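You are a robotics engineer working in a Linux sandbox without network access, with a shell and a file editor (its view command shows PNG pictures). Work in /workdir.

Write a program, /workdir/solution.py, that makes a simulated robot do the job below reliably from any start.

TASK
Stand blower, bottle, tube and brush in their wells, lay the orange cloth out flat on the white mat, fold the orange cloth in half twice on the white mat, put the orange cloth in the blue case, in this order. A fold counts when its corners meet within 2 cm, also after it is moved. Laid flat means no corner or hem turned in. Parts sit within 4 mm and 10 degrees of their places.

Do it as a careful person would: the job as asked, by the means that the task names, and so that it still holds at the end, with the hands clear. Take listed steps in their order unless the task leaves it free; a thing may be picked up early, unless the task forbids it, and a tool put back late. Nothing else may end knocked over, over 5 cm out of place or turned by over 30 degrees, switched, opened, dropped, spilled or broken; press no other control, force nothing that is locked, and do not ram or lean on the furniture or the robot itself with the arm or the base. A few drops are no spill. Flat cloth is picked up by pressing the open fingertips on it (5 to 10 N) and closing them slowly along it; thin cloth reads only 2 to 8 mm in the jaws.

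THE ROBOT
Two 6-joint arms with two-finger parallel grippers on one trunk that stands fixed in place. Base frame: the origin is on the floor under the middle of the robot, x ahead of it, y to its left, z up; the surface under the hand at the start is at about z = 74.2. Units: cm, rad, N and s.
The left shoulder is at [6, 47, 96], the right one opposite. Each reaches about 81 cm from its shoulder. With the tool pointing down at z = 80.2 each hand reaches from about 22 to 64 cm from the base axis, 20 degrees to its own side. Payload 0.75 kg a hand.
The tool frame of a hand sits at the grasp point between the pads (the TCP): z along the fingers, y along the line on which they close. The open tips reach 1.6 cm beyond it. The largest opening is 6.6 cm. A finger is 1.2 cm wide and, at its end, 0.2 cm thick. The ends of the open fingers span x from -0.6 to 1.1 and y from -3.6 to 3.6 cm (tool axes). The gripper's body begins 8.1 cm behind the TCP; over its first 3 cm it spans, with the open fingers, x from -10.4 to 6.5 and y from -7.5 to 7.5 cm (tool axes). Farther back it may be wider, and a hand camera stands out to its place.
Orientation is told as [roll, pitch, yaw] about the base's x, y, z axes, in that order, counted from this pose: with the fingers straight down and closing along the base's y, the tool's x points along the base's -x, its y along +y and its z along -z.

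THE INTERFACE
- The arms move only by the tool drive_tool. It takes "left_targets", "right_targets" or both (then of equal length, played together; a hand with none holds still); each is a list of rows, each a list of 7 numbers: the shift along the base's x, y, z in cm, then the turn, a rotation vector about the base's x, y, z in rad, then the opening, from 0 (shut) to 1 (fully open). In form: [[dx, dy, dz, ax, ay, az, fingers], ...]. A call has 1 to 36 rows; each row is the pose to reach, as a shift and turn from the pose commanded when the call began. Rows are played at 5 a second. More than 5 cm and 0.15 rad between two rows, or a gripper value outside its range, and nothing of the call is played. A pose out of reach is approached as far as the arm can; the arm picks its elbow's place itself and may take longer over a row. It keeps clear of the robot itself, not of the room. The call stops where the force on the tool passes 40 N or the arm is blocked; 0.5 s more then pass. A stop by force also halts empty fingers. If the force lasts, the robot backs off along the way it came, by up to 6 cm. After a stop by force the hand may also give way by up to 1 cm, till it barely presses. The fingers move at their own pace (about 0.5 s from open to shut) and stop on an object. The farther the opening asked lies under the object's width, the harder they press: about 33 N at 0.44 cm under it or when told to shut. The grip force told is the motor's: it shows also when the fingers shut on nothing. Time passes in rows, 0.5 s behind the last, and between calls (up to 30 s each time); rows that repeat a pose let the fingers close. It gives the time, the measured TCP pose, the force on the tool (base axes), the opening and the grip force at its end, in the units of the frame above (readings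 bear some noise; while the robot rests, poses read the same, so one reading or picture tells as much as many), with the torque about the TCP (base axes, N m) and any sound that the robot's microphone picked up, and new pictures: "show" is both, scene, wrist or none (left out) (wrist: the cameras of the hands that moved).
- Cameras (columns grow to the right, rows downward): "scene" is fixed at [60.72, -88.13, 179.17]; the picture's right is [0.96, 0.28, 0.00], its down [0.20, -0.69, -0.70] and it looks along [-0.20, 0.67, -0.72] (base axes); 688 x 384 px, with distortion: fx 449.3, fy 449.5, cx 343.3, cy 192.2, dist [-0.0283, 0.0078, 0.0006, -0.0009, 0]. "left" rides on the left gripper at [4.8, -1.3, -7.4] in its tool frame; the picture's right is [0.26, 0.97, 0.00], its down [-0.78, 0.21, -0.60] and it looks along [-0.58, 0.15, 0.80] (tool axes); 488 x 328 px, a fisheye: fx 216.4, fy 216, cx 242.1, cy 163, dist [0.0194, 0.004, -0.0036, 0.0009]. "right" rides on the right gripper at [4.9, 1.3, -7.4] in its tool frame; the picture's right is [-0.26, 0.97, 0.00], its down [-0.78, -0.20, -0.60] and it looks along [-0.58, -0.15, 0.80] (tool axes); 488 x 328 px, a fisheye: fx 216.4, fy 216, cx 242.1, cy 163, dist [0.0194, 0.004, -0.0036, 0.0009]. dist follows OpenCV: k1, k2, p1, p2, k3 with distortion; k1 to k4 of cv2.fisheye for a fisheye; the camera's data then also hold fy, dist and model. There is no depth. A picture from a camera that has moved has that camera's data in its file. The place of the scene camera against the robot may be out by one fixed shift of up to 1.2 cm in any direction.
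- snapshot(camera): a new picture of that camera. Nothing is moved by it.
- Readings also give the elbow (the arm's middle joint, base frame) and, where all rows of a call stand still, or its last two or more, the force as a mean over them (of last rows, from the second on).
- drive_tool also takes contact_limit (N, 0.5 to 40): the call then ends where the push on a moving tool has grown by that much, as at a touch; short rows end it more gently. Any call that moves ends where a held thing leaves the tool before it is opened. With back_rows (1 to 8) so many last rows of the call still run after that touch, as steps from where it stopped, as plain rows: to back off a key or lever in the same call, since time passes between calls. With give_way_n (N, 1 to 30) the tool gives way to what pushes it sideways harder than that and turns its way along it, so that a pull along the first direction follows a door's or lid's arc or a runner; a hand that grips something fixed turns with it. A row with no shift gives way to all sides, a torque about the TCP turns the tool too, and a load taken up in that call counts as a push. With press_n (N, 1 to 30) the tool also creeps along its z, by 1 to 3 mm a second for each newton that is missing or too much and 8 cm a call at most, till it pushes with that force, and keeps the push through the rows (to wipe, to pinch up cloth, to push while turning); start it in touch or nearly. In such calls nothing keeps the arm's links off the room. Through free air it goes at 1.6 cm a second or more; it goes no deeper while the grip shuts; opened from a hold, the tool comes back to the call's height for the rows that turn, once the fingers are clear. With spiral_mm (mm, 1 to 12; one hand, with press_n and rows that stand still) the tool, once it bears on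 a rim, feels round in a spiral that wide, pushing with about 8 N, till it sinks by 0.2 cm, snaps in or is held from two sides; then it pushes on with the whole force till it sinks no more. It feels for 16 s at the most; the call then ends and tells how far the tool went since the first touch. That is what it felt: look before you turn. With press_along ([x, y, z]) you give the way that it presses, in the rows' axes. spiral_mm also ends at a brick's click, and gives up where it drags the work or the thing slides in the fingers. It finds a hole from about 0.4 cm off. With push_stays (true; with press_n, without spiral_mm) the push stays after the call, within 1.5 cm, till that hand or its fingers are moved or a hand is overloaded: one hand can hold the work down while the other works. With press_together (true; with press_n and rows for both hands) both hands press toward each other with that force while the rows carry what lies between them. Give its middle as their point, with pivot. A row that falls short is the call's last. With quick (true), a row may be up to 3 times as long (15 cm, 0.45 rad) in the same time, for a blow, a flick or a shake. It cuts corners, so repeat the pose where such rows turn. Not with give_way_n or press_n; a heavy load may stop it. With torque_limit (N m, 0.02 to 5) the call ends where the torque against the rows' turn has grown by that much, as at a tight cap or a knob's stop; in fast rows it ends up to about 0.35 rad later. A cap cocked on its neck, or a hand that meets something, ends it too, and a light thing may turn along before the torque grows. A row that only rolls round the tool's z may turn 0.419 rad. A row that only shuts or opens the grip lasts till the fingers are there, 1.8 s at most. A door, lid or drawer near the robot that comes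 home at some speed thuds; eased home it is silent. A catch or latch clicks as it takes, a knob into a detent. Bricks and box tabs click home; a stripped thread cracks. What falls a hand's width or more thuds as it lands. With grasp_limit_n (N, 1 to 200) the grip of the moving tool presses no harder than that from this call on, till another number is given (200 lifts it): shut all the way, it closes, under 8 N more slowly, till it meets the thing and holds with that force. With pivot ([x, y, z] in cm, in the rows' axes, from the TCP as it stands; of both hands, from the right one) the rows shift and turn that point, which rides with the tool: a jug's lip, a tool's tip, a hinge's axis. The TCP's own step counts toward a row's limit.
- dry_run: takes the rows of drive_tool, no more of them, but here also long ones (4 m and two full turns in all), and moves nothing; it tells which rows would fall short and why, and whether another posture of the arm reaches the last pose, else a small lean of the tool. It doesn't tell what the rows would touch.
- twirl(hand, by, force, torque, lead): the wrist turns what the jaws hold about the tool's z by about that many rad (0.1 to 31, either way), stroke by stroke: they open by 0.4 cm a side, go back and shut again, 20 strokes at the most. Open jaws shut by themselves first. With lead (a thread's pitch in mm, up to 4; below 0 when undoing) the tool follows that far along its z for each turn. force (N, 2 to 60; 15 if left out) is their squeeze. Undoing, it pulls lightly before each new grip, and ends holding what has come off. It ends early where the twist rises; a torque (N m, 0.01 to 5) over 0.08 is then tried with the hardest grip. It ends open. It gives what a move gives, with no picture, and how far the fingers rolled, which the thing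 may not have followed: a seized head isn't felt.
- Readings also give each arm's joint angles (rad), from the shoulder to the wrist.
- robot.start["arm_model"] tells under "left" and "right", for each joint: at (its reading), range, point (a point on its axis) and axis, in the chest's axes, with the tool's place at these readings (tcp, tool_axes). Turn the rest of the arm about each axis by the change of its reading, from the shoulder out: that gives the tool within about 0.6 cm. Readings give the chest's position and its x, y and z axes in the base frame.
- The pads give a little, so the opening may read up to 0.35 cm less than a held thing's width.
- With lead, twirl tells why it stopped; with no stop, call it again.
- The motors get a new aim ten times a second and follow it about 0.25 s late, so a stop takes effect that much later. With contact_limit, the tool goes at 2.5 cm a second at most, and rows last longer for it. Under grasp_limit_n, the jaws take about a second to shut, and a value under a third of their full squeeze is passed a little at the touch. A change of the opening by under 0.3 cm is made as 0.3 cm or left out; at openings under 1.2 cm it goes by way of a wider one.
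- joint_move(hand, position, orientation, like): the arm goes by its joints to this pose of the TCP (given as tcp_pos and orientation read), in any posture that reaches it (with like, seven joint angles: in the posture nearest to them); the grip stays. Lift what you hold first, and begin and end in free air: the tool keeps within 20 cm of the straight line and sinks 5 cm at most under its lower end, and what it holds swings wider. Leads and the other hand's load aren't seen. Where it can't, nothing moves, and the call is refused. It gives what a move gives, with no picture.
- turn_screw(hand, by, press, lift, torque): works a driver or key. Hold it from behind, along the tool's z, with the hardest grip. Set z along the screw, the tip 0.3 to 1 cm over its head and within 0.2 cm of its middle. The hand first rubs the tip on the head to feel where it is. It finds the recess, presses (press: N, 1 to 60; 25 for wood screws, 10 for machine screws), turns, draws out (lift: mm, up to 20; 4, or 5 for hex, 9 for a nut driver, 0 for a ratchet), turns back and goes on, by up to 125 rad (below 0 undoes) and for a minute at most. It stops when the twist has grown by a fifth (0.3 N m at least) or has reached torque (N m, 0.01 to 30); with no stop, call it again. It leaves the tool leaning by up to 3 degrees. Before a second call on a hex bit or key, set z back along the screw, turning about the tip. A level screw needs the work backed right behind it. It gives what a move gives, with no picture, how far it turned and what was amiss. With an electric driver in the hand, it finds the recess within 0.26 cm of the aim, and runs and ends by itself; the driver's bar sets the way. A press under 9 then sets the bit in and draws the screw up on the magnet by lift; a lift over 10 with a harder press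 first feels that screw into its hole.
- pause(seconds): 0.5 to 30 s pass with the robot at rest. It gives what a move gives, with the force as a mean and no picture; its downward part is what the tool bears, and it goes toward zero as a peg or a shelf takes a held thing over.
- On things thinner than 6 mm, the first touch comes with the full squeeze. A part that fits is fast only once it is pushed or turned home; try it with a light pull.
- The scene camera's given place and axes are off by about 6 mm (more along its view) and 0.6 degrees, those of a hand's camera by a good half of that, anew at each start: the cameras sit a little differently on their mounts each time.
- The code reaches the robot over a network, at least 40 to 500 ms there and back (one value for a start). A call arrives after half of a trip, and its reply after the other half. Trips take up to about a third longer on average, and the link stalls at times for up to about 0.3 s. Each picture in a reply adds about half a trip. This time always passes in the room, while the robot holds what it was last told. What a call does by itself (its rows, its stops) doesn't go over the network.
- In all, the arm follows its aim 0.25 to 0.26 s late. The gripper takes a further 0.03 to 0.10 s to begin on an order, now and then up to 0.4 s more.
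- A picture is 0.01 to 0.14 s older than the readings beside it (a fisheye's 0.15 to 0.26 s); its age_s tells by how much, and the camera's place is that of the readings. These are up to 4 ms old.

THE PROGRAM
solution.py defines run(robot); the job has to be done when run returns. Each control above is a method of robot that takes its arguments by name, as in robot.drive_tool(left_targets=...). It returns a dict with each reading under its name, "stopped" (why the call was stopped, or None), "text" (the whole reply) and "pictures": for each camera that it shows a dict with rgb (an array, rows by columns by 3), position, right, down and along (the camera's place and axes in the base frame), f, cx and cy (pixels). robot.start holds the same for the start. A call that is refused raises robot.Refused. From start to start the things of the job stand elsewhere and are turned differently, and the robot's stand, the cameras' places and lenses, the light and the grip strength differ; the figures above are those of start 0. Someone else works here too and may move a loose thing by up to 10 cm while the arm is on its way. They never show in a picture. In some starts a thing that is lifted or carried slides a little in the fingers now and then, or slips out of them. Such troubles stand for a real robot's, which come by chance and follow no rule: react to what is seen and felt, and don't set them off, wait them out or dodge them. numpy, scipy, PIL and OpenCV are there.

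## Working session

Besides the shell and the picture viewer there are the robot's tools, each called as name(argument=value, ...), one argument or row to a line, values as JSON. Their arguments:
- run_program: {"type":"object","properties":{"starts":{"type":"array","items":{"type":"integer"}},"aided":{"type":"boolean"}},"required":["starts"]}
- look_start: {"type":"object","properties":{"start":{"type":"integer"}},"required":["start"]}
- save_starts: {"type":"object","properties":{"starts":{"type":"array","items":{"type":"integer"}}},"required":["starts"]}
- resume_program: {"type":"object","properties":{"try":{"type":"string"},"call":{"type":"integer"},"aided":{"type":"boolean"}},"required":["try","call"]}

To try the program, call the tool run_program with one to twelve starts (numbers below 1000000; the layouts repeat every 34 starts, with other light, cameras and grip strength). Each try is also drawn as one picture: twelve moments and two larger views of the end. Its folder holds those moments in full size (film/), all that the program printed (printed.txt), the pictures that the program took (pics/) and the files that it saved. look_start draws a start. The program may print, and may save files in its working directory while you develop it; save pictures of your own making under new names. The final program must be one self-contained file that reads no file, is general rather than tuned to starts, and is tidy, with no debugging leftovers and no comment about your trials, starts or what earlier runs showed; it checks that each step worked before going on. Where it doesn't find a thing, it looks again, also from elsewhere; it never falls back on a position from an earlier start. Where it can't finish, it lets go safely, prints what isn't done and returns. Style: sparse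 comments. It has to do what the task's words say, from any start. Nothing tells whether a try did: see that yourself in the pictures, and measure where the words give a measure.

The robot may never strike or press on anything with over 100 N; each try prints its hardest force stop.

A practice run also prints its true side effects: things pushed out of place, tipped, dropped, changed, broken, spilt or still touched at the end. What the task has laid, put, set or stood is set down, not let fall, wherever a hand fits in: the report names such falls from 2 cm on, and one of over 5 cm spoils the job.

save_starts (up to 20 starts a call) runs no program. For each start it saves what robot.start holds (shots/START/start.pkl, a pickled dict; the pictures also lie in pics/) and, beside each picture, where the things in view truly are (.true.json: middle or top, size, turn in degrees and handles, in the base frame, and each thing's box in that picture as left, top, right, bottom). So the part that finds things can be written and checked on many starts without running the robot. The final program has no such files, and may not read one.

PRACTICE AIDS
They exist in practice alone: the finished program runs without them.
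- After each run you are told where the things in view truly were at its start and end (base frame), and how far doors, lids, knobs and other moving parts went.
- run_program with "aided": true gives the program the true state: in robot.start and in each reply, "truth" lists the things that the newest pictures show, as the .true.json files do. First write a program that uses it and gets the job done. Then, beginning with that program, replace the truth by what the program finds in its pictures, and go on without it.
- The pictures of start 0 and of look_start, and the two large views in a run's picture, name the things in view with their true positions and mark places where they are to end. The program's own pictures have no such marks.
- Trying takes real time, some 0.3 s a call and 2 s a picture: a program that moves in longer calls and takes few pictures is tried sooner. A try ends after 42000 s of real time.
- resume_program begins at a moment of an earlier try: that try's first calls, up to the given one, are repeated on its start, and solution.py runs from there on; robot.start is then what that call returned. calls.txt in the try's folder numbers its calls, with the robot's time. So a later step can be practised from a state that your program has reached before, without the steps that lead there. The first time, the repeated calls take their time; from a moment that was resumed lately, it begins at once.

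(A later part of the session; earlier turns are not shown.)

```bash
cd /workdir; cat src/a_core.py
```

```text
"""Packs a cleaning kit: four items into their wells, then a cloth, spread and folded twice, into the case."""
import copy
import itertools

import cv2
import numpy as np
from scipy import ndimage, optimize
from scipy.spatial.transform import Rotation

TABLE_Z, MAT_Z = 74.0, 74.2
MAT_HALF = 19.5
NEAR_EDGE, FAR_WALL, SIDE_WALL = -23.5, 31.5, 61.5  # the table's bounds, from the middle of the mat
STAND_X, STAND_Z = 18.0, 83.4  # the front edge of the plate that carries the arms
UP = np.array([0.0, 0.0, 1.0])
TOOL_DOWN = np.diag([-1.0, 1.0, -1.0])
JOINTS = [0, 1, 3, 4, 5, 6]
FULL_OPEN = 6.6
HAND_LENGTH, EASY_REACH = 21.6, 57.5
TIP = np.array([0.26, 0.0, 1.6])


class Trouble(Exception):
    """A step that cannot be done."""


class OutOfReach(Trouble):
    pass


# ---------------------------------------------------------------- geometry

def rot(vector):
    return cv2.Rodrigues(np.asarray(vector, float))[0]


def rotvec(matrix):
    return Rotation.from_matrix(matrix).as_rotvec()


def orthonormal(matrix):
    u, _, v = np.linalg.svd(np.asarray(matrix, float))
    return u @ v


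def norm(v):
    return np.linalg.norm(v, axis=-1)


def unit(v):
    v = np.asarray(v, float)
    return v / (norm(v)[..., None] + 1e-12)


def at_height(xy, z):
    xy = np.asarray(xy, float)
    return np.concatenate([xy[..., :2], np.broadcast_to(z, xy.shape[:-1])[..., None]], -1)


def heading(angle):
    return np.array([np.cos(angle), np.sin(angle), 0.0])


def bearing(v):
    return np.arctan2(v[1], v[0])


def cross(a, b):
    return a[..., 0] * b[..., 1] - a[..., 1] * b[..., 0]


def wrap(angle, period=2 * np.pi):
    return (angle + period / 2) % period - period / 2


def attitude(yaw, tilt=0.0, roll=0.0):
    """Fingers down, swung by tilt towards the bearing yaw, then rolled about their own axis."""
    return rot(UP * yaw) @ rot([0, -tilt, 0]) @ rot(UP * roll) @ TOOL_DOWN


def sample(image, uv):
    uv = np.asarray(uv, np.float32)
    flat = uv.reshape(-1, 1, 2) if uv.ndim != 3 else uv
    out = cv2.remap(image, flat, None, cv2.INTER_LINEAR, borderValue=(np.nan,) * 4)
    return out.reshape(uv.shape[:-1] + image.shape[2:])


def peak(profile, score=None):
    """Sub-sample place and height of each row's maximum."""
    score = np.nan_to_num(profile if score is None else score)
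    rows = np.arange(len(profile))
    j = np.clip(score.argmax(1), 1, profile.shape[1] - 2)
    a, b, c = (np.nan_to_num(profile[rows, j + k]) for k in (-1, 0, 1))
    shift = np.clip(0.5 * (a - c) / np.minimum(a - 2 * b + c, -1e-6), -1, 1)
    return j + shift, np.where((b >= a) & (b >= c), score[rows, j], 0)


# ---------------------------------------------------------------- cameras

BLACK, WHITE, GREEN, TEAL, YELLOW, ORANGE, RED, BLUE = range(8)
# each colour as it is lit plainly, with a sheen, and in shade
PALETTE = np.array([[(32, 32, 32)] * 3, [(130, 130, 130)] * 3, [(82, 116, 95), (82, 116, 95), (40, 58, 46)],
                    [(35, 105, 102), (110, 152, 150), (32, 58, 56)], [(137, 115, 29), (190, 172, 100), (70, 58, 18)],
                    [(165, 88, 38), (190, 125, 85), (80, 42, 18)], [(100, 38, 32), (150, 90, 84), (55, 24, 21)],
                    [(70, 105, 155), (110, 135, 170), (25, 45, 75)]], np.float32)


def tint(rgb):
    level = rgb.mean(-1, keepdims=True)
    return np.concatenate([(rgb - level) / (3 * level + 12), 0.08 * np.log(np.clip(level, 32, 130))], -1)


def likeness(rgb):
    """How much each pixel is of each colour of the palette."""
    tints = tint(PALETTE).reshape(-1, 4)
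    score = (tint(rgb) @ tints.T - 0.5 * norm(tints) ** 2) / 0.03**2
    score = np.exp(score.reshape(rgb.shape[:-1] + PALETTE.shape[:2]).max(-1) - score.max(-1, keepdims=True))
    return score / score.sum(-1, keepdims=True)


class View:
    """A picture with the pose of its camera."""

    def __init__(self, picture):
        self.rgb = picture["rgb"]
        self.p = np.array(picture["position"], float)
        self.R = orthonormal(np.array([picture["right"], picture["down"], picture["along"]]).T)
        self.f = np.array([picture["f"], picture.get("fy", picture["f"])])
        self.c = np.array([picture["cx"], picture["cy"]])
        self.dist = np.r_[picture.get("dist", []), np.zeros(5)]
        self.fisheye = picture.get("model") == "fisheye"
        self.white = np.ones(3)
        self.hidden = None

    def placed(self, p, R):
        view = copy.copy(self)
        view.p, view.R = p, R
        return view

    def project(self, points):
        X = (np.asarray(points, float) - self.p) @ self.R
        k = self.dist
        if self.fisheye:
            r = np.hypot(X[..., 0], X[..., 1]) + 1e-9
            t = np.minimum(np.arctan2(r, X[..., 2]), 1.6)
            bent = t * (1 + t**2 * (k[0] + t**2 * (k[1] + t**2 * (k[2] + t**2 * k[3]))))
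            return X[..., :2] * (bent / r)[..., None] * self.f + self.c
        depth = np.maximum(X[..., 2], 1.0)
        x, y = np.clip(X[..., 0] / depth, -2, 2), np.clip(X[..., 1] / depth, -2, 2)
        r2 = x * x + y * y
        s = 1 + r2 * (k[0] + r2 * (k[1] + r2 * k[4]))
        return np.stack([x * s + 2 * k[2] * x * y + k[3] * (r2 + 2 * x * x),
                         y * s + k[2] * (r2 + 2 * y * y) + 2 * k[3] * x * y], -1) * self.f + self.c

    def rays(self, uv):
        m = (np.asarray(uv, float) - self.c) / self.f
        k = self.dist
        if self.fisheye:
            t = r = norm(m) + 1e-9
            for _ in range(5):
                t = r / (1 + t**2 * (k[0] + t**2 * (k[1] + t**2 * (k[2] + t**2 * k[3]))))
            return np.concatenate([m * (np.sin(t) / r)[..., None], np.cos(t)[..., None]], -1) @ self.R.T
        x, y = m[..., 0], m[..., 1]
        for _ in range(5):
            r2 = x * x + y * y
            s = 1 + r2 * (k[0] + r2 * (k[1] + r2 * k[4]))
            x, y = ((m[..., 0] - 2 * k[2] * x * y - k[3] * (r2 + 2 * x * x)) / s,
                    (m[..., 1] - k[2] * (r2 + 2 * y * y) - 2 * k[3] * x * y) / s)
        return unit(np.stack([x, y, np.ones_like(x)], -1)) @ self.R.T

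    def on_plane(self, uv, z):
        ray = self.rays(uv)
        return self.p + ray * ((z - self.p[2]) / np.minimum(ray[..., 2], -1e-3))[..., None]

    def colours(self, blur=0.7):
        rgb = cv2.GaussianBlur(self.rgb.astype(np.float32), (0, 0), blur) / self.white.astype(np.float32)
        if self.hidden is not None:
            rgb[self.hidden] = np.nan
        return rgb

    def across(self, points, tangents, reach):
        """Pixel strips that cross an outline from its left to its right."""
        uv = self.project(points)
        t = unit(self.project(points + 0.02 * unit(tangents)) - uv)
        normal = np.c_[-t[:, 1], t[:, 0]]
        steps = np.arange(-reach, reach + 0.1, 0.5)
        return uv, normal, steps, uv[:, None] + normal[:, None] * steps[None, :, None]

    def edges(self, points, outward, colours, reach):
        """Looks near these points for where their colours end; gives which were found, the pixels and normals."""
        uv, normal, steps, strips = self.across(points, np.cross(outward, points - self.p), reach + 4)
        rgb = sample(self.colours(0.5), strips)
        change = norm(rgb[:, 10:-6] - rgb[:, 6:-10])
        ends = (change > 7) & (change >= ndimage.maximum_filter1d(change, 3))
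        if colours is not None:
            inner, outer = rgb[:, 4:-12] + 4, rgb[:, 12:-4] + 4
            brighter = np.log(inner.mean(-1) / outer.mean(-1)) * np.where(colours == BLACK, -1, 1)[:, None]
            richer = ((tint(inner) - tint(outer))[..., :3] * unit(tint(PALETTE[colours, :1])[..., :3])).sum(-1)
            ends &= np.where(colours[:, None] <= WHITE, brighter > 0.12, richer > 0.02)
        j, height = peak(change, np.where(ends, np.sqrt(change) * (1 - 0.05 * np.abs(steps[8:-8])), 0))
        return height > 0, uv + normal * (steps[8] + 0.5 * j)[:, None], normal


def greenness(rgb):
    return (rgb[..., 1] - rgb[..., 0]) / (rgb.sum(-1) + 20)


class Grid:
    """A top view of a level plane; rows run along x and columns along y."""

    def __init__(self, centre, half, step):
        half = np.broadcast_to(half, 2)
        self.step = step
        self.origin = np.asarray(centre[:2], float) - half
        self.shape = tuple(int(round(2 * h / step)) + 1 for h in half)
        self.xy = self.origin + step * np.stack(np.indices(self.shape), -1)

    def draw(self, view, image, z):
        return sample(image, view.project(at_height(self.xy, z)))

    def cell(self, xy):
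        return (np.asarray(xy)[..., :2] - self.origin) / self.step


# ---------------------------------------------------------------- the mat as a landmark

class Mat:
    def __init__(self, centre, yaw):
        self.centre, self.yaw = at_height(centre, MAT_Z), yaw
        self.R = rot(UP * yaw)
        along = np.arange(-17, 17.1)
        sides = [heading(yaw + k * np.pi / 2) for k in range(4)]
        self.edge = np.vstack([self.centre + MAT_HALF * n + np.outer(along, np.cross(n, UP)) for n in sides])
        self.tangent = np.repeat([np.cross(n, UP) for n in sides], len(along), 0)

    def point(self, x, y, z=0.0):
        return self.centre + self.R @ np.array([x, y, z], float)

    def local(self, points):
        return (at_height(points, MAT_Z) - self.centre) @ self.R[:, :2]

    def ground(self, points):
        return np.where(np.abs(self.local(points)).max(-1) < MAT_HALF, MAT_Z, TABLE_Z)

    def on_table(self, points, margin=0.0):
        x, y = np.moveaxis(self.local(points), -1, 0)
        return (x > NEAR_EDGE + margin) & (x < FAR_WALL - margin) & (np.abs(y) < SIDE_WALL - margin)

    @classmethod
    def find(cls, views):
        """The best match of a white square in a green surround, or None."""
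        grid = Grid((48, 0), (50, 60), 0.5)
        evidence = np.zeros((2,) + grid.shape, np.float32)
        for view in views:
            top = np.nan_to_num(grid.draw(view, view.colours(), MAT_Z))
            green = (greenness(top) > 0.075) & (top[..., 1] > top[..., 2])
            white = ~green & (top.min(-1) > 0.7 * top.max(-1)) & (top.min(-1) > 0.62 * np.percentile(top.min(-1), 95))
            evidence += np.array([white, green]) * (1.0 if view.fisheye else 2.0)
        offsets = Grid((0, 0), 30, 0.5).xy
        best = (0.0, None, None)
        for yaw in np.radians(np.arange(-44, 46, 2)):
            reach = np.abs(offsets @ rot(UP * yaw)[:2, :2]).max(-1)
            inner = ((reach > MAT_HALF - 4) & (reach < MAT_HALF)).astype(np.float32)
            outer = ((reach > MAT_HALF) & (reach < MAT_HALF + 3)).astype(np.float32)
            sums = [cv2.filter2D(evidence[0] - evidence[1], -1, k / k.sum(), borderType=cv2.BORDER_CONSTANT)
                    for k in (inner, -outer)]
            score = np.minimum(sums[0], -sums[1]) + 0.5 * (sums[0] - sums[1])
            i = np.unravel_index(score.argmax(), score.shape)
            if score[i] > best[0]:
                best = (score[i], grid.xy[i], yaw)
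        return cls(best[1], best[2]) if best[0] > 0.5 else None

    def edges_in(self, view, reach):
        """Edge points of the mat, the pixels where they show, and the edge normals there."""
        uv, normal, steps, strips = view.across(self.edge, self.tangent, reach + 4)
        rgb = sample(view.colours(), strips)
        red, green = rgb[..., 0], greenness(rgb)
        fits = ((green[:, :-12] - green[:, 12:] > 0.05) & (green[:, :-12] > 0.07) & (np.abs(green[:, 12:]) < 0.07)
                & (red[:, 12:] > 1.5 * red[:, :-12]) & (red[:, :-12] > 15) & (rgb[:, :-12, 1] > rgb[:, :-12, 2]))
        rise = red[:, 8:-4] - red[:, 4:-8]
        j, height = peak(rise, np.where(fits, rise, 0))
        found = height > 8
        return self.edge[found], (uv + normal * (steps[6] + 0.5 * j)[:, None])[found], normal[found]

    def white_in(self, view):
        inside = self.centre + 0.85 * (self.edge - self.centre)
        rgb = sample(view.rgb.astype(np.float32), view.project(inside))
        rgb = rgb[(rgb.min(-1) > 70) & (rgb.min(-1) > 0.7 * rgb.max(-1)) & (rgb.max(-1) < 250)]
        return rgb / rgb.mean(-1, keepdims=True)


def finger_outline():
    """Points and tangents on the outline of the open fingertips, in tool axes."""
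    runs = (([-0.22, 3.33, 1.59], [0.74, 3.33, 1.59], np.linspace(0.25, 0.75, 6), -1),
            ([-0.22, 3.33, 1.59], [-0.574, 3.425, 0.59], np.linspace(0.3, 3, 10), 1),
            ([0.74, 3.586, 1.59], [0.947, 4.005, 0.59], np.linspace(0.3, 2.5, 10), -1))
    points, tangents = [], []
    for side in (-1, 1):
        for a, b, steps, sense in runs:
            a, b = np.multiply(a, [1, side, 1]), np.multiply(b, [1, side, 1])
            points += [a + (b - a) * t for t in steps]
            tangents += [(b - a) * sense * side] * len(steps)
    return np.array(points), np.array(tangents)


# ---------------------------------------------------------------- one arm

class Arm:
    """Kinematics, calibration and motion of one arm. Poses are true TCP poses unless named nominal."""

    # joint zeros, base shift, base tilt, link lengths, camera shift, camera turn, tool shift
    PRIOR = np.r_[0.04, 0.015, 0.015, [0.04] * 3, 2.0, 2.0, 0.6, [0.01] * 2, [0.2] * 2, [0.5] * 3, [0.006] * 3, [0.05] * 3]
    FRICTION = np.array([2.0, 19.5, 5.5, 2.0, 3.5, 1.0]) / 1000

    def __init__(self, rig, name):
        self.rig, self.name = rig, name
        self.side = 1 if name == "left" else -1
        start = rig.reading
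        model = start["arm_model"][name]
        chest, axes = np.array(start["chest position"]), orthonormal(np.array(start["chest axes"]).T)
        self.q0 = np.array(model["at"])[JOINTS]
        self.limits = np.array(model["range"])[JOINTS]
        self.points = chest + np.array(model["point"])[JOINTS] @ axes.T
        self.axes = unit(np.array(model["axis"])[JOINTS]) @ axes.T
        self.p0, self.R0 = chest + axes @ model["tcp"], axes @ orthonormal(np.array(model["tool_axes"]).T)
        self.shoulder = self.points[1]
        self.errors = np.zeros(len(self.PRIOR))
        self.play = np.zeros(6)
        self.grip = 1.0
        self.white = np.ones(3)
        self.hidden = None
        self.mount = None
        self.sightings = []
        self.finger_edges = None

    # -- model

    @property
    def q(self):
        return np.array(self.rig.reading[self.name + "_joint angles"])[JOINTS]

    @property
    def opening(self):
        return self.rig.reading[self.name + "_opening"]

    @property
    def pose(self):
        return self.forward(self.q)[:2]

    @property
    def tip(self):
        p, R = self.pose
        return p + R @ TIP

    @property
    def closing(self):
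        return bearing(self.pose[1][:, 1])

    @property
    def slope(self):
        return self.pose[1][2, 1]

    @property
    def force(self):
        return np.array(self.rig.reading[self.name + "_contact_force"])

    def forward(self, q, errors=None):
        """TCP, tool axes, and the points and axes of the joints."""
        e = self.errors if errors is None else errors
< truncated 7 characters > R = rot([e[9], e[10], 0])
        t = self.shoulder - R @ self.shoulder + e[6:9]
        points, axes = np.empty((6, 3)), np.empty((6, 3))
        for i in range(6):
            if i in (2, 3):
                t = t + R @ unit(self.points[i] - self.points[i - 1]) * e[9 + i]
            points[i], axes[i] = R @ self.points[i] + t, R @ self.axes[i]
            R = R @ rot(self.axes[i] * (q[i] + e[i] - self.q0[i]))
            t = points[i] - R @ self.points[i]
        return R @ (self.p0 + self.R0 @ e[19:22]) + t, R @ self.R0, points, axes

    def nominal(self, q):
        return self.forward(q, np.zeros_like(self.errors))[:2]

    def inverse(self, p, R, q=None, slack=False):
        """Joint readings for a pose, well inside the joints' ranges, or None; with slack, near enough will do."""
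        if q is None:
            yaw = bearing(p - 20 * R[:, 2] - self.shoulder)
            roll = rotvec(attitude(yaw).T @ R)[2]
            q = np.array([-self.side * yaw, 0.3, 1.3, 0, 1.2, roll * np.sign(self.axes[5] @ self.R0[:, 2])])
        low, high = self.limits[:, 0] + 0.08, self.limits[:, 1] - 0.08
        low[2] = 0.3 if slack else 0.45
        for _ in range(25):
            now, turn, points, axes = self.forward(q)
            miss = np.r_[p - now, 20 * rotvec(R @ turn.T)]
            if np.abs(miss).max() < 0.005:
                return q
            J = np.vstack([np.cross(axes, now - points).T, 20 * axes.T])
            step = np.linalg.solve(J.T @ J + 0.05 * np.eye(6), J.T @ miss)
            q = np.clip(q + step * min(1, 0.5 / np.abs(step).max()), low, high)
        return q if slack and np.abs(miss).max() < 1.5 else None

    def leaning(self, tip, closing, leans):
        """The first of these leans (level vectors, rad) that leaves the arm an easy reach, else the best."""
        tilts = norm(leans)[:, None]
        along = unit(leans) * np.sin(tilts) - UP * np.cos(tilts)
        wrist = tip - HAND_LENGTH * along - self.shoulder - self.errors[6:9]
        reach = norm(wrist) + 0.25 * np.maximum(0.0, -wrist[:, 2])
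        best = np.argmin(np.maximum(reach, EASY_REACH))
        z = along[best]
        y = unit(np.cross(z, heading(closing + np.pi / 2)))
        R = np.array([np.cross(y, z), y, z]).T
        return (tip - R @ TIP, R), reach[best]

    def hand(self, tip, closing, lean=np.zeros(3)):
        """A pose with the fingertips at tip and tool y along the bearing closing, leaning out as far as the reach needs."""
        outward = heading(bearing(tip - self.shoulder))
        return self.leaning(tip, closing, lean + np.outer(np.linspace(0, 1.3, 200), outward))[0]

    def level_hand(self, tip, closing, lean=np.zeros(3)):
        """As hand, but with both fingertips at one height; None where no such pose reaches."""
        across = heading(closing + np.pi / 2)
        outward = across * np.sign(across @ (tip - self.shoulder))
        pose, reach = self.leaning(tip, closing, np.outer(np.arange(lean @ outward, 0.76, 0.02), outward))
        return pose if reach < EASY_REACH + 0.8 else None

    def reach(self, pose):
        """How far the wrist lies from the shoulder."""
        p, R = pose
        return norm(p + R @ TIP - HAND_LENGTH * R[:, 2] - self.shoulder - self.errors[6:9])

    def reaches(self, *poses):
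        """Whether these poses keep the elbow and the wrist bent."""
        return all(self.reach(pose) < EASY_REACH + 0.8 and (q := self.inverse(*pose)) is not None and q[4] > 0.17 for pose in poses)

    def camera(self, p, R, errors=None):
        e = self.errors if errors is None else errors
        return p + R @ (self.mount[0] + e[13:16]), R @ rot(e[16:19]) @ self.mount[1]

    def view(self, reading):
        view = View(reading["pictures"][self.name])
        view.q = np.array(reading[self.name + "_joint angles"])[JOINTS]
        view.opening = reading[self.name + "_opening"]
        view.white = self.white
        p, R = self.nominal(view.q)
        if self.mount is None:
            self.mount = R.T @ (view.p - p), R.T @ view.R
        view.hidden = self.hidden if view.opening > FULL_OPEN - 0.3 else None
        # the camera's given place is finer than the joint readings
        _, _, points, axes = self.forward(view.q, np.zeros_like(self.errors))
        J = np.vstack([np.cross(axes, view.p - points).T, 20 * axes.T])
        miss = np.r_[view.p - p - R @ self.mount[0], 20 * rotvec(view.R @ (R @ self.mount[1]).T)]
        view.q = view.q + np.linalg.solve(J.T @ J + 25 * np.eye(6), J.T @ miss)
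        return self.corrected(view)

    def corrected(self, view, errors=None):
        tool = self.forward(view.q, errors)[:2]
        view = view.placed(*self.camera(*tool, errors))
        view.tool = tool
        return view

    # -- calibration

    def fit(self, scale):
        def misses(e):
            parts = [e / self.PRIOR * scale]
            for view, (points, pixels, normal) in self.sightings:
                parts.append(0.5 * ((self.corrected(view, e).project(points) - pixels) * normal).sum(1))
            if self.finger_edges:
                view, points, pixels, normal = self.finger_edges
                seen = view.placed(*self.camera(np.zeros(3), np.eye(3), e)).project(points)
                parts.append(0.7 * ((seen - pixels) * normal).sum(1))
            return np.concatenate(parts)

        for _ in range(3):
            r = misses(self.errors)
            J = np.array([misses(self.errors + d) - r for d in np.diag(self.PRIOR * 0.01)]).T / 0.01
            weight = 1 / (1 + (r / scale) ** 2)
            weight[:len(self.PRIOR)] = 1
            self.errors = self.errors - self.PRIOR * np.linalg.solve(J.T * weight @ J, J.T * weight @ r)
        return np.median(np.abs(r[len(self.PRIOR):])) * 2

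    def calibrate(self, views, mat):
        """Fits the arm's errors to the mat's edges and the outline of the fingers; gives the miss in pixels."""
        backdrop = np.percentile([view.rgb.mean(-1) for view in views], 80, axis=0).astype(np.float32)
        backdrop = cv2.GaussianBlur(backdrop, (0, 0), 0.7)
        outline, tangents = finger_outline()
        for reach in (45, 25, 12, 5, 3):
            self.sightings = [(view, mat.edges_in(self.corrected(view), reach)) for view in views]
            if reach < 30:
                in_hand = views[0].placed(*self.camera(np.zeros(3), np.eye(3)))
                uv, normal, steps, strips = in_hand.across(outline, tangents, reach + 1)
                grey = sample(backdrop, strips)
                j, height = peak(grey[:, 4:] - grey[:, :-4])
                found = height > 8
                pixels = uv + normal * (steps[2] + 0.5 * j)[:, None]
                self.finger_edges = views[0], outline[found], pixels[found], normal[found]
            miss = self.fit(reach / 10)
        blobs = ndimage.label(backdrop < 0.4 * np.percentile(backdrop, 90))[0]
        rim = np.r_[blobs[-1], blobs[:, 0], blobs[:, -1]]
        self.hidden = ndimage.binary_dilation(ndimage.binary_fill_holes(np.isin(blobs, rim[rim > 0])), iterations=3)
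        whites = np.vstack([mat.white_in(self.corrected(view)) for view in views])
        if len(whites) > 20:
            self.white = np.median(whites, 0)
        return miss if sum(len(s[1][0]) for s in self.sightings) > 150 else np.inf

    # -- motion

    def lead(self, q, play):
        """How far the joints must be told past q to get there against sag and friction."""
        _, _, points, _ = self.forward(q)
        arm = norm((0.45 * points[2] + 0.55 * points[5] - self.shoulder)[:2])
        return q + self.FRICTION * play - np.array([0, 0.0006 * arm, 0, 0, 0, 0])

    def sweep(self, start, end, shares):
        """Poses on the way between two, swung about the shoulder and with the wrist kept off its stop."""
        ends = []
        for p, R in (start, end):
            yaw = bearing(p - self.shoulder)
            R = rot(-UP * yaw) @ R
            lean = unit(np.cross(R[:, 2], UP)) * np.arccos(np.clip(-R[2, 2], -1, 1))
            ends.append(np.r_[yaw, norm((p - self.shoulder)[:2]), p[2], lean, rotvec(rot(-lean) @ R @ TOOL_DOWN)[2]])
        change = ends[1] - ends[0]
        if abs(wrap(change[-1])) < 0.6:
            change[-1] = wrap(change[-1])
        return [(at_height(self.shoulder + x[1] * heading(x[0]), x[2]), rot(UP * x[0]) @ rot(x[3:6]) @ attitude(x[6]))
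                for x in ends[0] + np.outer(shares, change)]

    def passes(self, start, end):
        return self.reaches(*self.sweep(start, end, np.linspace(0.1, 0.9, 9)))

    def rows(self, poses, grips):
        """Rows of drive_tool that take the true tool through these poses, with the joints and their play at the end."""
        q, play = self.q, self.play
        p0, R0 = self.nominal(self.lead(q, play))
        rows, last = [], np.zeros(6)
        for (p, R), grip in zip(poses, grips):
            ahead = self.inverse(p, R, q, slack=True)
            if ahead is None:
                raise OutOfReach(f"the {self.name} hand cannot reach {np.round(p)}")
            play = np.clip(play + (ahead - q) / np.maximum(0.15 * self.FRICTION, 0.001), -1, 1)
            q = ahead
            p, R = self.nominal(self.lead(q, play))
            step = np.r_[p - p0, rotvec(R @ R0.T)] - last
            last = last + step / max(1, norm(step[:3]) / 4.9, norm(step[3:]) / 0.145)
            rows.append([*map(float, last), float(grip)])
        return rows, q, play


class Rig:
    """The robot: both arms, their cameras and the scene camera."""

    def __init__(self, robot):
        self.robot = robot
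        self.reading = robot.start
        self.left, self.right = Arm(self, "left"), Arm(self, "right")
        self.arms = self.left, self.right
        self.scene_pose = None
        self.scene_white = np.ones(3)

    def call(self, tool, **arguments):
        try:
            reply = getattr(self.robot, tool)(**arguments)
        except self.robot.Refused as refusal:
            raise Trouble(f"{tool} was refused: {refusal}") from refusal
        self.reading = {**self.reading, **reply}
        return reply

    def look(self, arm):
        return arm.view({**self.reading, **self.call("snapshot", camera=arm.name)})

    def scene(self, reply=None):
        view = View((reply or self.call("snapshot", camera="scene"))["pictures"]["scene"])
        view.white = self.scene_white
        return view.placed(*self.scene_pose) if self.scene_pose else view

    def follow(self, paths, grips=None, rest=1, **options):
        """Plays equally long lists of poses, one for each arm; gives the reason for a stop, if any."""
        grips = grips or {}
        paths = {arm: list(path) + [path[-1]] * rest for arm, path in paths.items()}
        count = len(next(iter(paths.values())))
        openings = {arm: np.r_[np.linspace(arm.grip, grips.get(arm, arm.grip), count - rest + 1)[1:],
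                               [grips.get(arm, arm.grip)] * rest] for arm in paths}
        for arm, path in paths.items():
            if count > 36:
                arm.rows(path, openings[arm])
        for part in np.array_split(np.arange(count), -(-count // 36)):
            before = {arm: arm.q for arm in paths}
            plans = {arm: arm.rows([path[i] for i in part], openings[arm][part]) for arm, path in paths.items()}
            reply = self.call("drive_tool", **{arm.name + "_targets": plan[0] for arm, plan in plans.items()}, **options)
            for arm, (_, q, play) in plans.items():
                # a joint that has not moved has only taken up play
                taken_up = np.clip(play + (q - arm.q) / arm.FRICTION, -1, 1)
                arm.play = play if reply["stopped"] else np.where(np.abs(arm.q - before[arm]) > 0.005, play, taken_up)
                arm.grip = openings[arm][part[-1]]
            if reply["stopped"]:
                return reply["stopped"]
        return None

    def move(self, routes, grips=None, step=2.5, rest=1, **options):
        """Sweeps each arm through its list of poses, all in step."""
        def rows_for(arm, leg):
            poses = arm.sweep(*routes[arm][leg:leg + 2], np.linspace(0, 1, 7))
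            return 6 * max(max(norm(b[0] - a[0]) / step, norm(rotvec(b[1] @ a[1].T)) / min(0.1, 0.06 * step))
                           for a, b in zip(poses, poses[1:]))

        routes = {arm: [arm.pose] + list(route) for arm, route in routes.items()}
        paths = {arm: [] for arm in routes}
        for leg in range(len(next(iter(routes.values()))) - 1):
            shares = np.linspace(0, 1, int(max(rows_for(arm, leg) for arm in routes)) + 2)[1:]
            for arm, route in routes.items():
                paths[arm] += arm.sweep(*route[leg:leg + 2], shares)
        return self.follow(paths, grips, rest, **options)

    def trace(self, routes, grips=None, step=2.0, rest=1, leans=None, **options):
        """Moves the fingertips through lists of (point, bearing of closing), all in step."""
        nodes, leans = {}, {**dict.fromkeys(routes, np.zeros(3)), **(leans or {})}
        for arm, route in routes.items():
            closing = route[0][1] + wrap(arm.closing - route[0][1])
            nodes[arm] = np.array([[*arm.tip, closing]] + [[*point, angle] for point, angle in route])
        misfit = {arm: rotvec(arm.pose[1] @ arm.hand(n[0, :3], n[0, 3], leans[arm])[1].T) for arm, n in nodes.items()}
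        rows = np.max([np.maximum(norm(np.diff(n[:, :3], axis=0)) / step, np.abs(np.diff(n[:, 3])) / 0.09)
                       for n in nodes.values()], axis=0)
        rows[0] = max(rows[0], max(norm(m) for m in misfit.values()) / 0.08, 1)
        marks = np.r_[0, np.cumsum(rows)]
        times = np.linspace(0, marks[-1], int(marks[-1]) + 2)[1:]
        paths = {arm: [] for arm in routes}
        for arm, n in nodes.items():
            for time in times:
                node = np.array([np.interp(time, marks, column) for column in n.T])
                R = rot(misfit[arm] * max(0, 1 - time / marks[1])) @ arm.hand(node[:3], node[3], leans[arm])[1]
                paths[arm].append((node[:3] - R @ TIP, R))
        return self.follow(paths, grips, rest, **options)

    def go(self, arm, *poses, grip=None, **options):
        return self.move({arm: poses}, None if grip is None else {arm: grip}, **options)

    def lower(self, arm, pose, heights, **options):
        """Comes down towards a pose in stages, each of which corrects what friction left of the last."""
        for height in heights:
            if self.go(arm, (pose[0] + height * UP, pose[1]), step=0.8, **options):
                return False
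        return True

    def fingers(self, grips, rows=2, **options):
        """Sets the openings and leaves the arms as they are."""
        targets = {arm.name + "_targets": [[0.0] * 6 + [float(g)] for g in np.r_[np.linspace(arm.grip, grip, rows + 1)[1:], grip]]
                   for arm, grip in grips.items()}
        for arm, grip in grips.items():
            arm.grip = grip
        return self.call("drive_tool", **targets, **options)
```

```bash
cd /workdir; python3 both.py 072_start43 | cut -c1-190 | grep -v "^ *[0-9.]* *down\|closing\|pinched" | head -150
```

```text
runs/072_start43
SEEN 0 559.4 area 175 True (0.21, 79.4) 0:0.00 1:0.52 2:0.06 3:0.00 4:0.01 5:0.25 6:0.80*3 7:0.02
   shape 0 [10.29 20.94  8.22 18.3 ] [1.79 0.57 2.01 1.26] 1.55 CALL [286]
   true mid [38.37 37.17] 0:(-2.1 -2.6 -0.1) 1:(6.2 -5.9 -0.1) 2:(-1.5 -5.0 0.5) 3:(-2.7 13.3 0.0) pairs [ 8.93  7.78 18.35 15.91  2.55 21.16] [] top 79.4
STEP spread_once
drape 6 0 [-16.88  46.31] -0.87 3.26
SEEN 1 606.1 area 316 True (0.4, 77.9) 0:0.91*2 1:0.15 2:0.27*3 3:0.00 4:0.06 5:0.02
   shape 0 [12.91 27.84 15.42 27.98] [3.37 1.38 0.57 0.68] 2.59 CALL [303]
   true mid [44.07 12.62] 0:(2.0 4.9 0.1) 1:(-2.2 17.4 1.0) 2:(-5.4 -3.8 0.1) 3:(5.5 -18.5 0.6) pairs [13.22 21.46 18.31 23.67 11.42 36.72] [] top 77.9
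STEP spread_once
lay 4 2 0.11 False [0, 0] [0.29 0.27] 1.0
   pull 9.87 9.93 0.8
   pull 10.47 10.45 -4.4
   pull 11.07 10.91 0.8
   pull 11.67 11.46 5.7
   pull 12.27 11.83 6.9
  hang own [[55.4, 9.5, 99.4], [51.2, 14.4, 92.0], [48.8, -7.4, 85.5], [52.9, -12.5, 104.8]] open 0.25 top 108.6
SEEN 2 660.1 area 662 True (0.8, 76.1) 0:0.86*2 1:0.49*3 2:0.15 3:0.18
   shape 0 [29.57 32.53 18.34 24.85] [0.3  1.42 1.57 0.17] 0.98 CALL [324]
   true mid [52.54  3.55] 0:(4.0 10.0 0.1) 1:(-5.6 14.4 0.1) 2:(-13.5 -9.3 0.1) 3:(15.3 -15.0 0.1) pairs [10.56 24.98 29.36 27.44 26.05 36.07] [] top 76.1
STEP spread_once
lay 3 0 0.23 False [0, 0] [-0.01  0.2 ] -1.0
   pull 8.41 8.42 2.8
   pull 9.01 9.03 5.65
   pull 9.61 9.21 0.45
   pull 10.21 9.34 7.65
  hang own [[55.4, 12.3, 82.8], [54.2, 10.3, 104.3], [53.5, -7.4, 105.8], [54.8, -11.7, 83.1]] open 0.17 top 109.2
SEEN 3 707.6 area 683 True (0.82, 77.1) 0:0.53*2 1:0.58*3 2:0.04 3:0.00 4:0.45
   shape 0 [27.47 23.57 29.31 25.87] [1.   1.45 1.44 2.3 ] 1.75 CALL [344]
   true mid [49.97  1.4 ] 0:(13.0 12.1 0.1) 1:(-9.3 10.9 0.1) 2:(-14.6 -11.0 0.2) 3:(10.8 -12.1 0.3) pairs [22.33 22.53 25.42 24.3  35.99 30.55] [] top 77.1
STEP spread_once
lay 0 1 0.34 False [0, 0] [-1.58 -1.06] -1.0
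   pull 9.51 9.58 0.35
   pull 10.11 10.02 -2.65
   pull 10.71 10.43 -0.2
   pull 11.31 10.76 5.3
  hang own [[54.3, -12.6, 82.5], [56.7, 15.0, 83.9], [54.4, 11.0, 103.9], [53.7, -9.7, 104.4]] open 0.15 top 107.9
SEEN 4 756.8 area 795 True (0.96, 76.0) 0:0.00 1:0.76 2:0.00 3:0.01 4:0.76*2
   shape 0 [27.58 28.98 28.38 28.45] [2.6  0.46 2.01 0.08] 1.06 CALL [365]
   true mid [49.27  0.67] 0:(14.8 -14.1 0.1) 1:(11.8 13.6 1.8) 2:(-15.5 12.9 0.4) 3:(-11.2 -12.2 0.1) pairs [27.91 27.34 25.47 26.07 40.59 34.61] [] top 76.0
STEP smooth
  stroke [(([60.99, 10.74, 74.2 ]), (1.606209799063374)), (([61.66, -8.23, 74.2 ]), (1.606209799063374))]
  stroke [(([36.02,  8.84, 74.2 ]), (1.6338856690444734)), (([37.18, -9.57, 74.2 ]), (1.6338856690444734))]
SEEN 5 794.3 area 811 True (0.96, 76.0) 0:0.10 1:0.60*0 2:0.29 3:0.77*2
   shape 0 [27.22 28.91 28.81 29.23] [0.91 0.35 1.05 0.22] 0.18 CALL [385]
   true mid [49.14  0.55] 0:(15.0 -14.1 0.1) 1:(12.3 14.2 1.8) 2:(-15.5 13.7 0.3) 3:(-12.0 -13.7 0.1) pairs [28.48 27.84 27.62 27.   41.27 37.04] [] top 76.0
STEP spread_once
lay 2 1 0.55 False [1, 0] [-0.28 -0.17] 1.0
   pull 11.35 11.37 2.45
   pull 11.95 11.79 3.6
   pull 12.55 12.16 3.9
  hang own [[53.1, -11.6, 104.6], [51.4, 13.9, 107.8], [49.8, 15.5, 83.7], [50.4, -12.4, 84.2]] open 0.17 top 108.3
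SEEN 6 864.1 area 788 True (0.95, 76.0) 0:0.00 1:0.00 2:0.07*0 3:0.32 4:0.23*2
   shape 0 [26.95 27.73 29.24 28.78] [1.32 0.58 1.52 0.2 ] 0.6 CALL [415]
   true mid [50.17  0.55] 0:(11.9 -15.7 0.1) 1:(14.5 12.4 1.7) 2:(-13.7 15.6 0.4) 3:(-12.8 -12.2 0.1) pairs [28.27 28.41 27.82 24.95 40.44 36.78] [] top 76.0
STEP smooth
  stroke [(([63.2,  9.2, 74.2]), (1.4896978651318524)), (([61.77, -8.47, 74.2 ]), (1.4896978651318524))]
  stroke [(([37.61, 10.74, 74.2 ]), (1.5707973232808925)), (([37.61, -8.04, 74.2 ]), (1.5707973232808925))]
SEEN 7 902.0 area 800 True (0.96, 75.8) 0:0.01 1:0.03*0 2:0.34 3:0.60*2
   shape 0 [27.11 28.22 28.74 29.19] [ 1.13 -0.03  0.89 -0.01] 0.44 CALL [435]
   true mid [50.57 -0.35] 0:(12.8 -15.8 0.2) 1:(14.5 12.5 1.6) 2:(-13.6 15.9 0.4) 3:(-13.8 -12.5 0.1) pairs [28.39 28.33 28.4  26.8  41.25 37.79] [] top 75.8
STEP spread_once
lay 2 3 0.94 True [1, 0] [1.59 1.73] -1.0
STOP 447 stopped in row 1 (left hand): the arm was blocked (arm near the other arm); the commanded pose is now the measured one
LOST Lost('the cloth did not come between the fingers')
SEEN 8 962.8 area 804 True (0.96, 75.8) 0:0.20*3 1:0.90*0 2:0.29 3:0.03*2
   shape 0 [28.58 28.77 27.77 28.85] [1.04 0.47 1.1  1.62] 0.38 CALL [469]
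   true mid [49.62  1.45] 0:(13.7 -15.8 0.5) 1:(13.2 12.9 1.6) 2:(-12.1 15.7 0.4) 3:(-14.7 -12.7 0.1) pairs [28.73 25.48 28.52 28.57 40.72 37.89] [] top 75.8
STEP spread_once
lay 2 1 0.75 False [3, 1] [-0.16  0.11] 1.0
LOST Lost('the cloth is not where it was')
SEEN 9 979.0 area 800 True (0.96, 75.8) 0:0.21*3 1:0.93*0 2:0.36 3:0.05*2
   shape 0 [28.67 28.71 27.55 28.73] [0.95 0.35 1.01 1.43] 0.29 CALL [476]
   true mid [49.62  1.45] 0:(13.7 -15.8 0.5) 1:(13.2 12.9 1.6) 2:(-12.1 15.7 0.4) 3:(-14.7 -12.7 0.1) pairs [28.73 25.48 28.52 28.57 40.72 37.89] [] top 75.8
STEP spread_once
lay 2 1 2.68 True [3, 1] [-0.12  0.1 ] 1.0
LOST Lost('the cloth is not where it was')
SEEN 10 994.8 area 806 True (0.96, 75.8) 0:0.24*3 1:0.80*0 2:0.40 3:0.09*2
   shape 0 [28.69 28.9  27.73 28.88] [1.06 0.52 1.02 1.64] 0.36 CALL [483]
   true mid [49.62  1.45] 0:(13.7 -15.8 0.5) 1:(13.2 12.9 1.6) 2:(-12.1 15.7 0.4) 3:(-14.7 -12.7 0.1) pairs [28.73 25.48 28.52 28.57 40.72 37.89] [] top 75.8
STEP spread_once
lay 2 1 2.54 True [3, 1] [-0.12  0.1 ] 1.0
LOST Lost('the cloth is not where it was')
SEEN 11 1011.0 area 804 True (0.96, 75.8) 0:0.19*3 1:0.83*0 2:0.37 3:0.14*2
   shape 0 [28.74 28.79 27.57 28.75] [0.98 0.39 1.   1.43] 0.26 CALL [490]
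   true mid [49.62  1.45] 0:(13.7 -15.8 0.5) 1:(13.2 12.9 1.6) 2:(-12.1 15.7 0.4) 3:(-14.7 -12.7 0.1) pairs [28.73 25.48 28.52 28.57 40.72 37.89] [] top 75.8
STEP spread_once
lay 2 1 2.53 True [3, 1] [-0.12  0.1 ] 1.0
LOST Lost('the cloth is not where it was')
SEEN 12 1026.9 area 803 True (0.96, 75.8) 0:0.24*3 1:0.84*0 2:0.37 3:0.07*2
   shape 0 [28.67 28.8  27.62 28.79] [0.96 0.42 1.03 1.48] 0.29 CALL [497]
   true mid [49.62  1.45] 0:(13.7 -15.8 0.5) 1:(13.2 12.9 1.6) 2:(-12.1 15.7 0.4) 3:(-14.7 -12.7 0.1) pairs [28.73 25.48 28.52 28.57 40.72 37.89] [] top 75.8
STEP spread_once
lay 2 1 2.52 True [3, 1] [-0.12  0.1 ] 1.0
LOST Lost('the cloth is not where it was')
SEEN 13 1042.8 area 806 True (0.96, 75.8) 0:0.21*3 1:0.85*0 2:0.35 3:0.02*2
   shape 0 [28.69 28.85 27.71 28.87] [1.03 0.42 1.02 1.61] 0.33 CALL [504]
   true mid [49.62  1.45] 0:(13.7 -15.8 0.5) 1:(13.2 12.9 1.6) 2:(-12.1 15.7 0.4) 3:(-14.7 -12.7 0.1) pairs [28.73 25.48 28.52 28.57 40.72 37.89] [] top 75.8
STEP spread_once
lay 2 1 2.5 True [3, 1] [-0.13  0.1 ] 1.0
LOST Lost('the cloth is not where it was')
SEEN 14 1059.1 area 794 True (0.96, 75.8) 0:0.21*3 1:0.78*0 2:0.42 3:0.13*2
   shape 0 [28.6  28.68 27.31 28.37] [0.65 0.4  0.86 1.33] 0.21 CALL [511]
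   true mid [49.62  1.45] 0:(13.7 -15.8 0.5) 1:(13.2 12.9 1.6) 2:(-12.1 15.7 0.4) 3:(-14.7 -12.7 0.1) pairs [28.73 25.48 28.52 28.57 40.72 37.89] [] top 75.8
STEP spread_once
lay 2 1 2.61 True [3, 1] [-0.1   0.06] 1.0
LOST Lost('the cloth is not where it was')
SEEN 15 1074.9 area 806 True (0.96, 75.8) 0:0.19*3 1:0.73*0 2:0.26 3:0.09*2
   shape 0 [28.81 28.9  27.58 28.85] [1.01 0.57 0.93 1.58] 0.31 CALL [518]
   true mid [49.62  1.45] 0:(13.7 -15.8 0.5) 1:(13.2 12.9 1.6) 2:(-12.1 15.7 0.4) 3:(-14.7 -12.7 0.1) pairs [28.73 25.48 28.52 28.57 40.72 37.89] [] top 75.8
STEP spread_once
lay 2 1 1.79 True [3, 1] [-0.12  0.1 ] 1.0
LOST Lost('the cloth is not where it was')
SEEN 16 1090.9 area 800 True (0.96, 75.8) 0:0.24*3 1:0.83*0 2:0.35 3:0.11*2
   shape 0 [28.67 28.78 27.57 28.62] [0.85 0.43 1.03 1.45] 0.26 CALL [525]
   true mid [49.62  1.45] 0:(13.7 -15.8 0.5) 1:(13.2 12.9 1.6) 2:(-12.1 15.7 0.4) 3:(-14.7 -12.7 0.1) pairs [28.73 25.48 28.52 28.57 40.72 37.89] [] top 75.8
STEP spread_once
lay 2 1 2.4 True [3, 1] [-0.11  0.07] 1.0
LOST Lost('the cloth is not where it was')
SEEN 17 1106.8 area 806 True (0.96, 75.8) 0:0.23*3 1:0.86*0 2:0.32 3:0.04*2
   shape 0 [28.69 28.85 27.72 28.87] [1.   0.51 1.02 1.6 ] 0.37 CALL [532]
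   true mid [49.62  1.45] 0:(13.7 -15.8 0.5) 1:(13.2 12.9 1.6) 2:(-12.1 15.7 0.4) 3:(-14.7 -12.7 0.1) pairs [28.73 25.48 28.52 28.57 40.72 37.89] [] top 75.8
STEP spread_once
lay 2 1 2.3 True [3, 1] [-0.14  0.11] 1.0
LOST Lost('the cloth is not where it was')
FAILED Traceback (most recent call last):
  File "solution.py", line 2478, in body
    c.pack_cloth(); c.park(*c.arms); log('DONE',c.reading['t'],c.ncalls)
    ~~~~~~~~~~~~^^
  File "solution.py", line 2062, in pack_cloth
    raise Trouble("the cloth does not come right")
<run_path>.Trouble: the cloth does not come right
```

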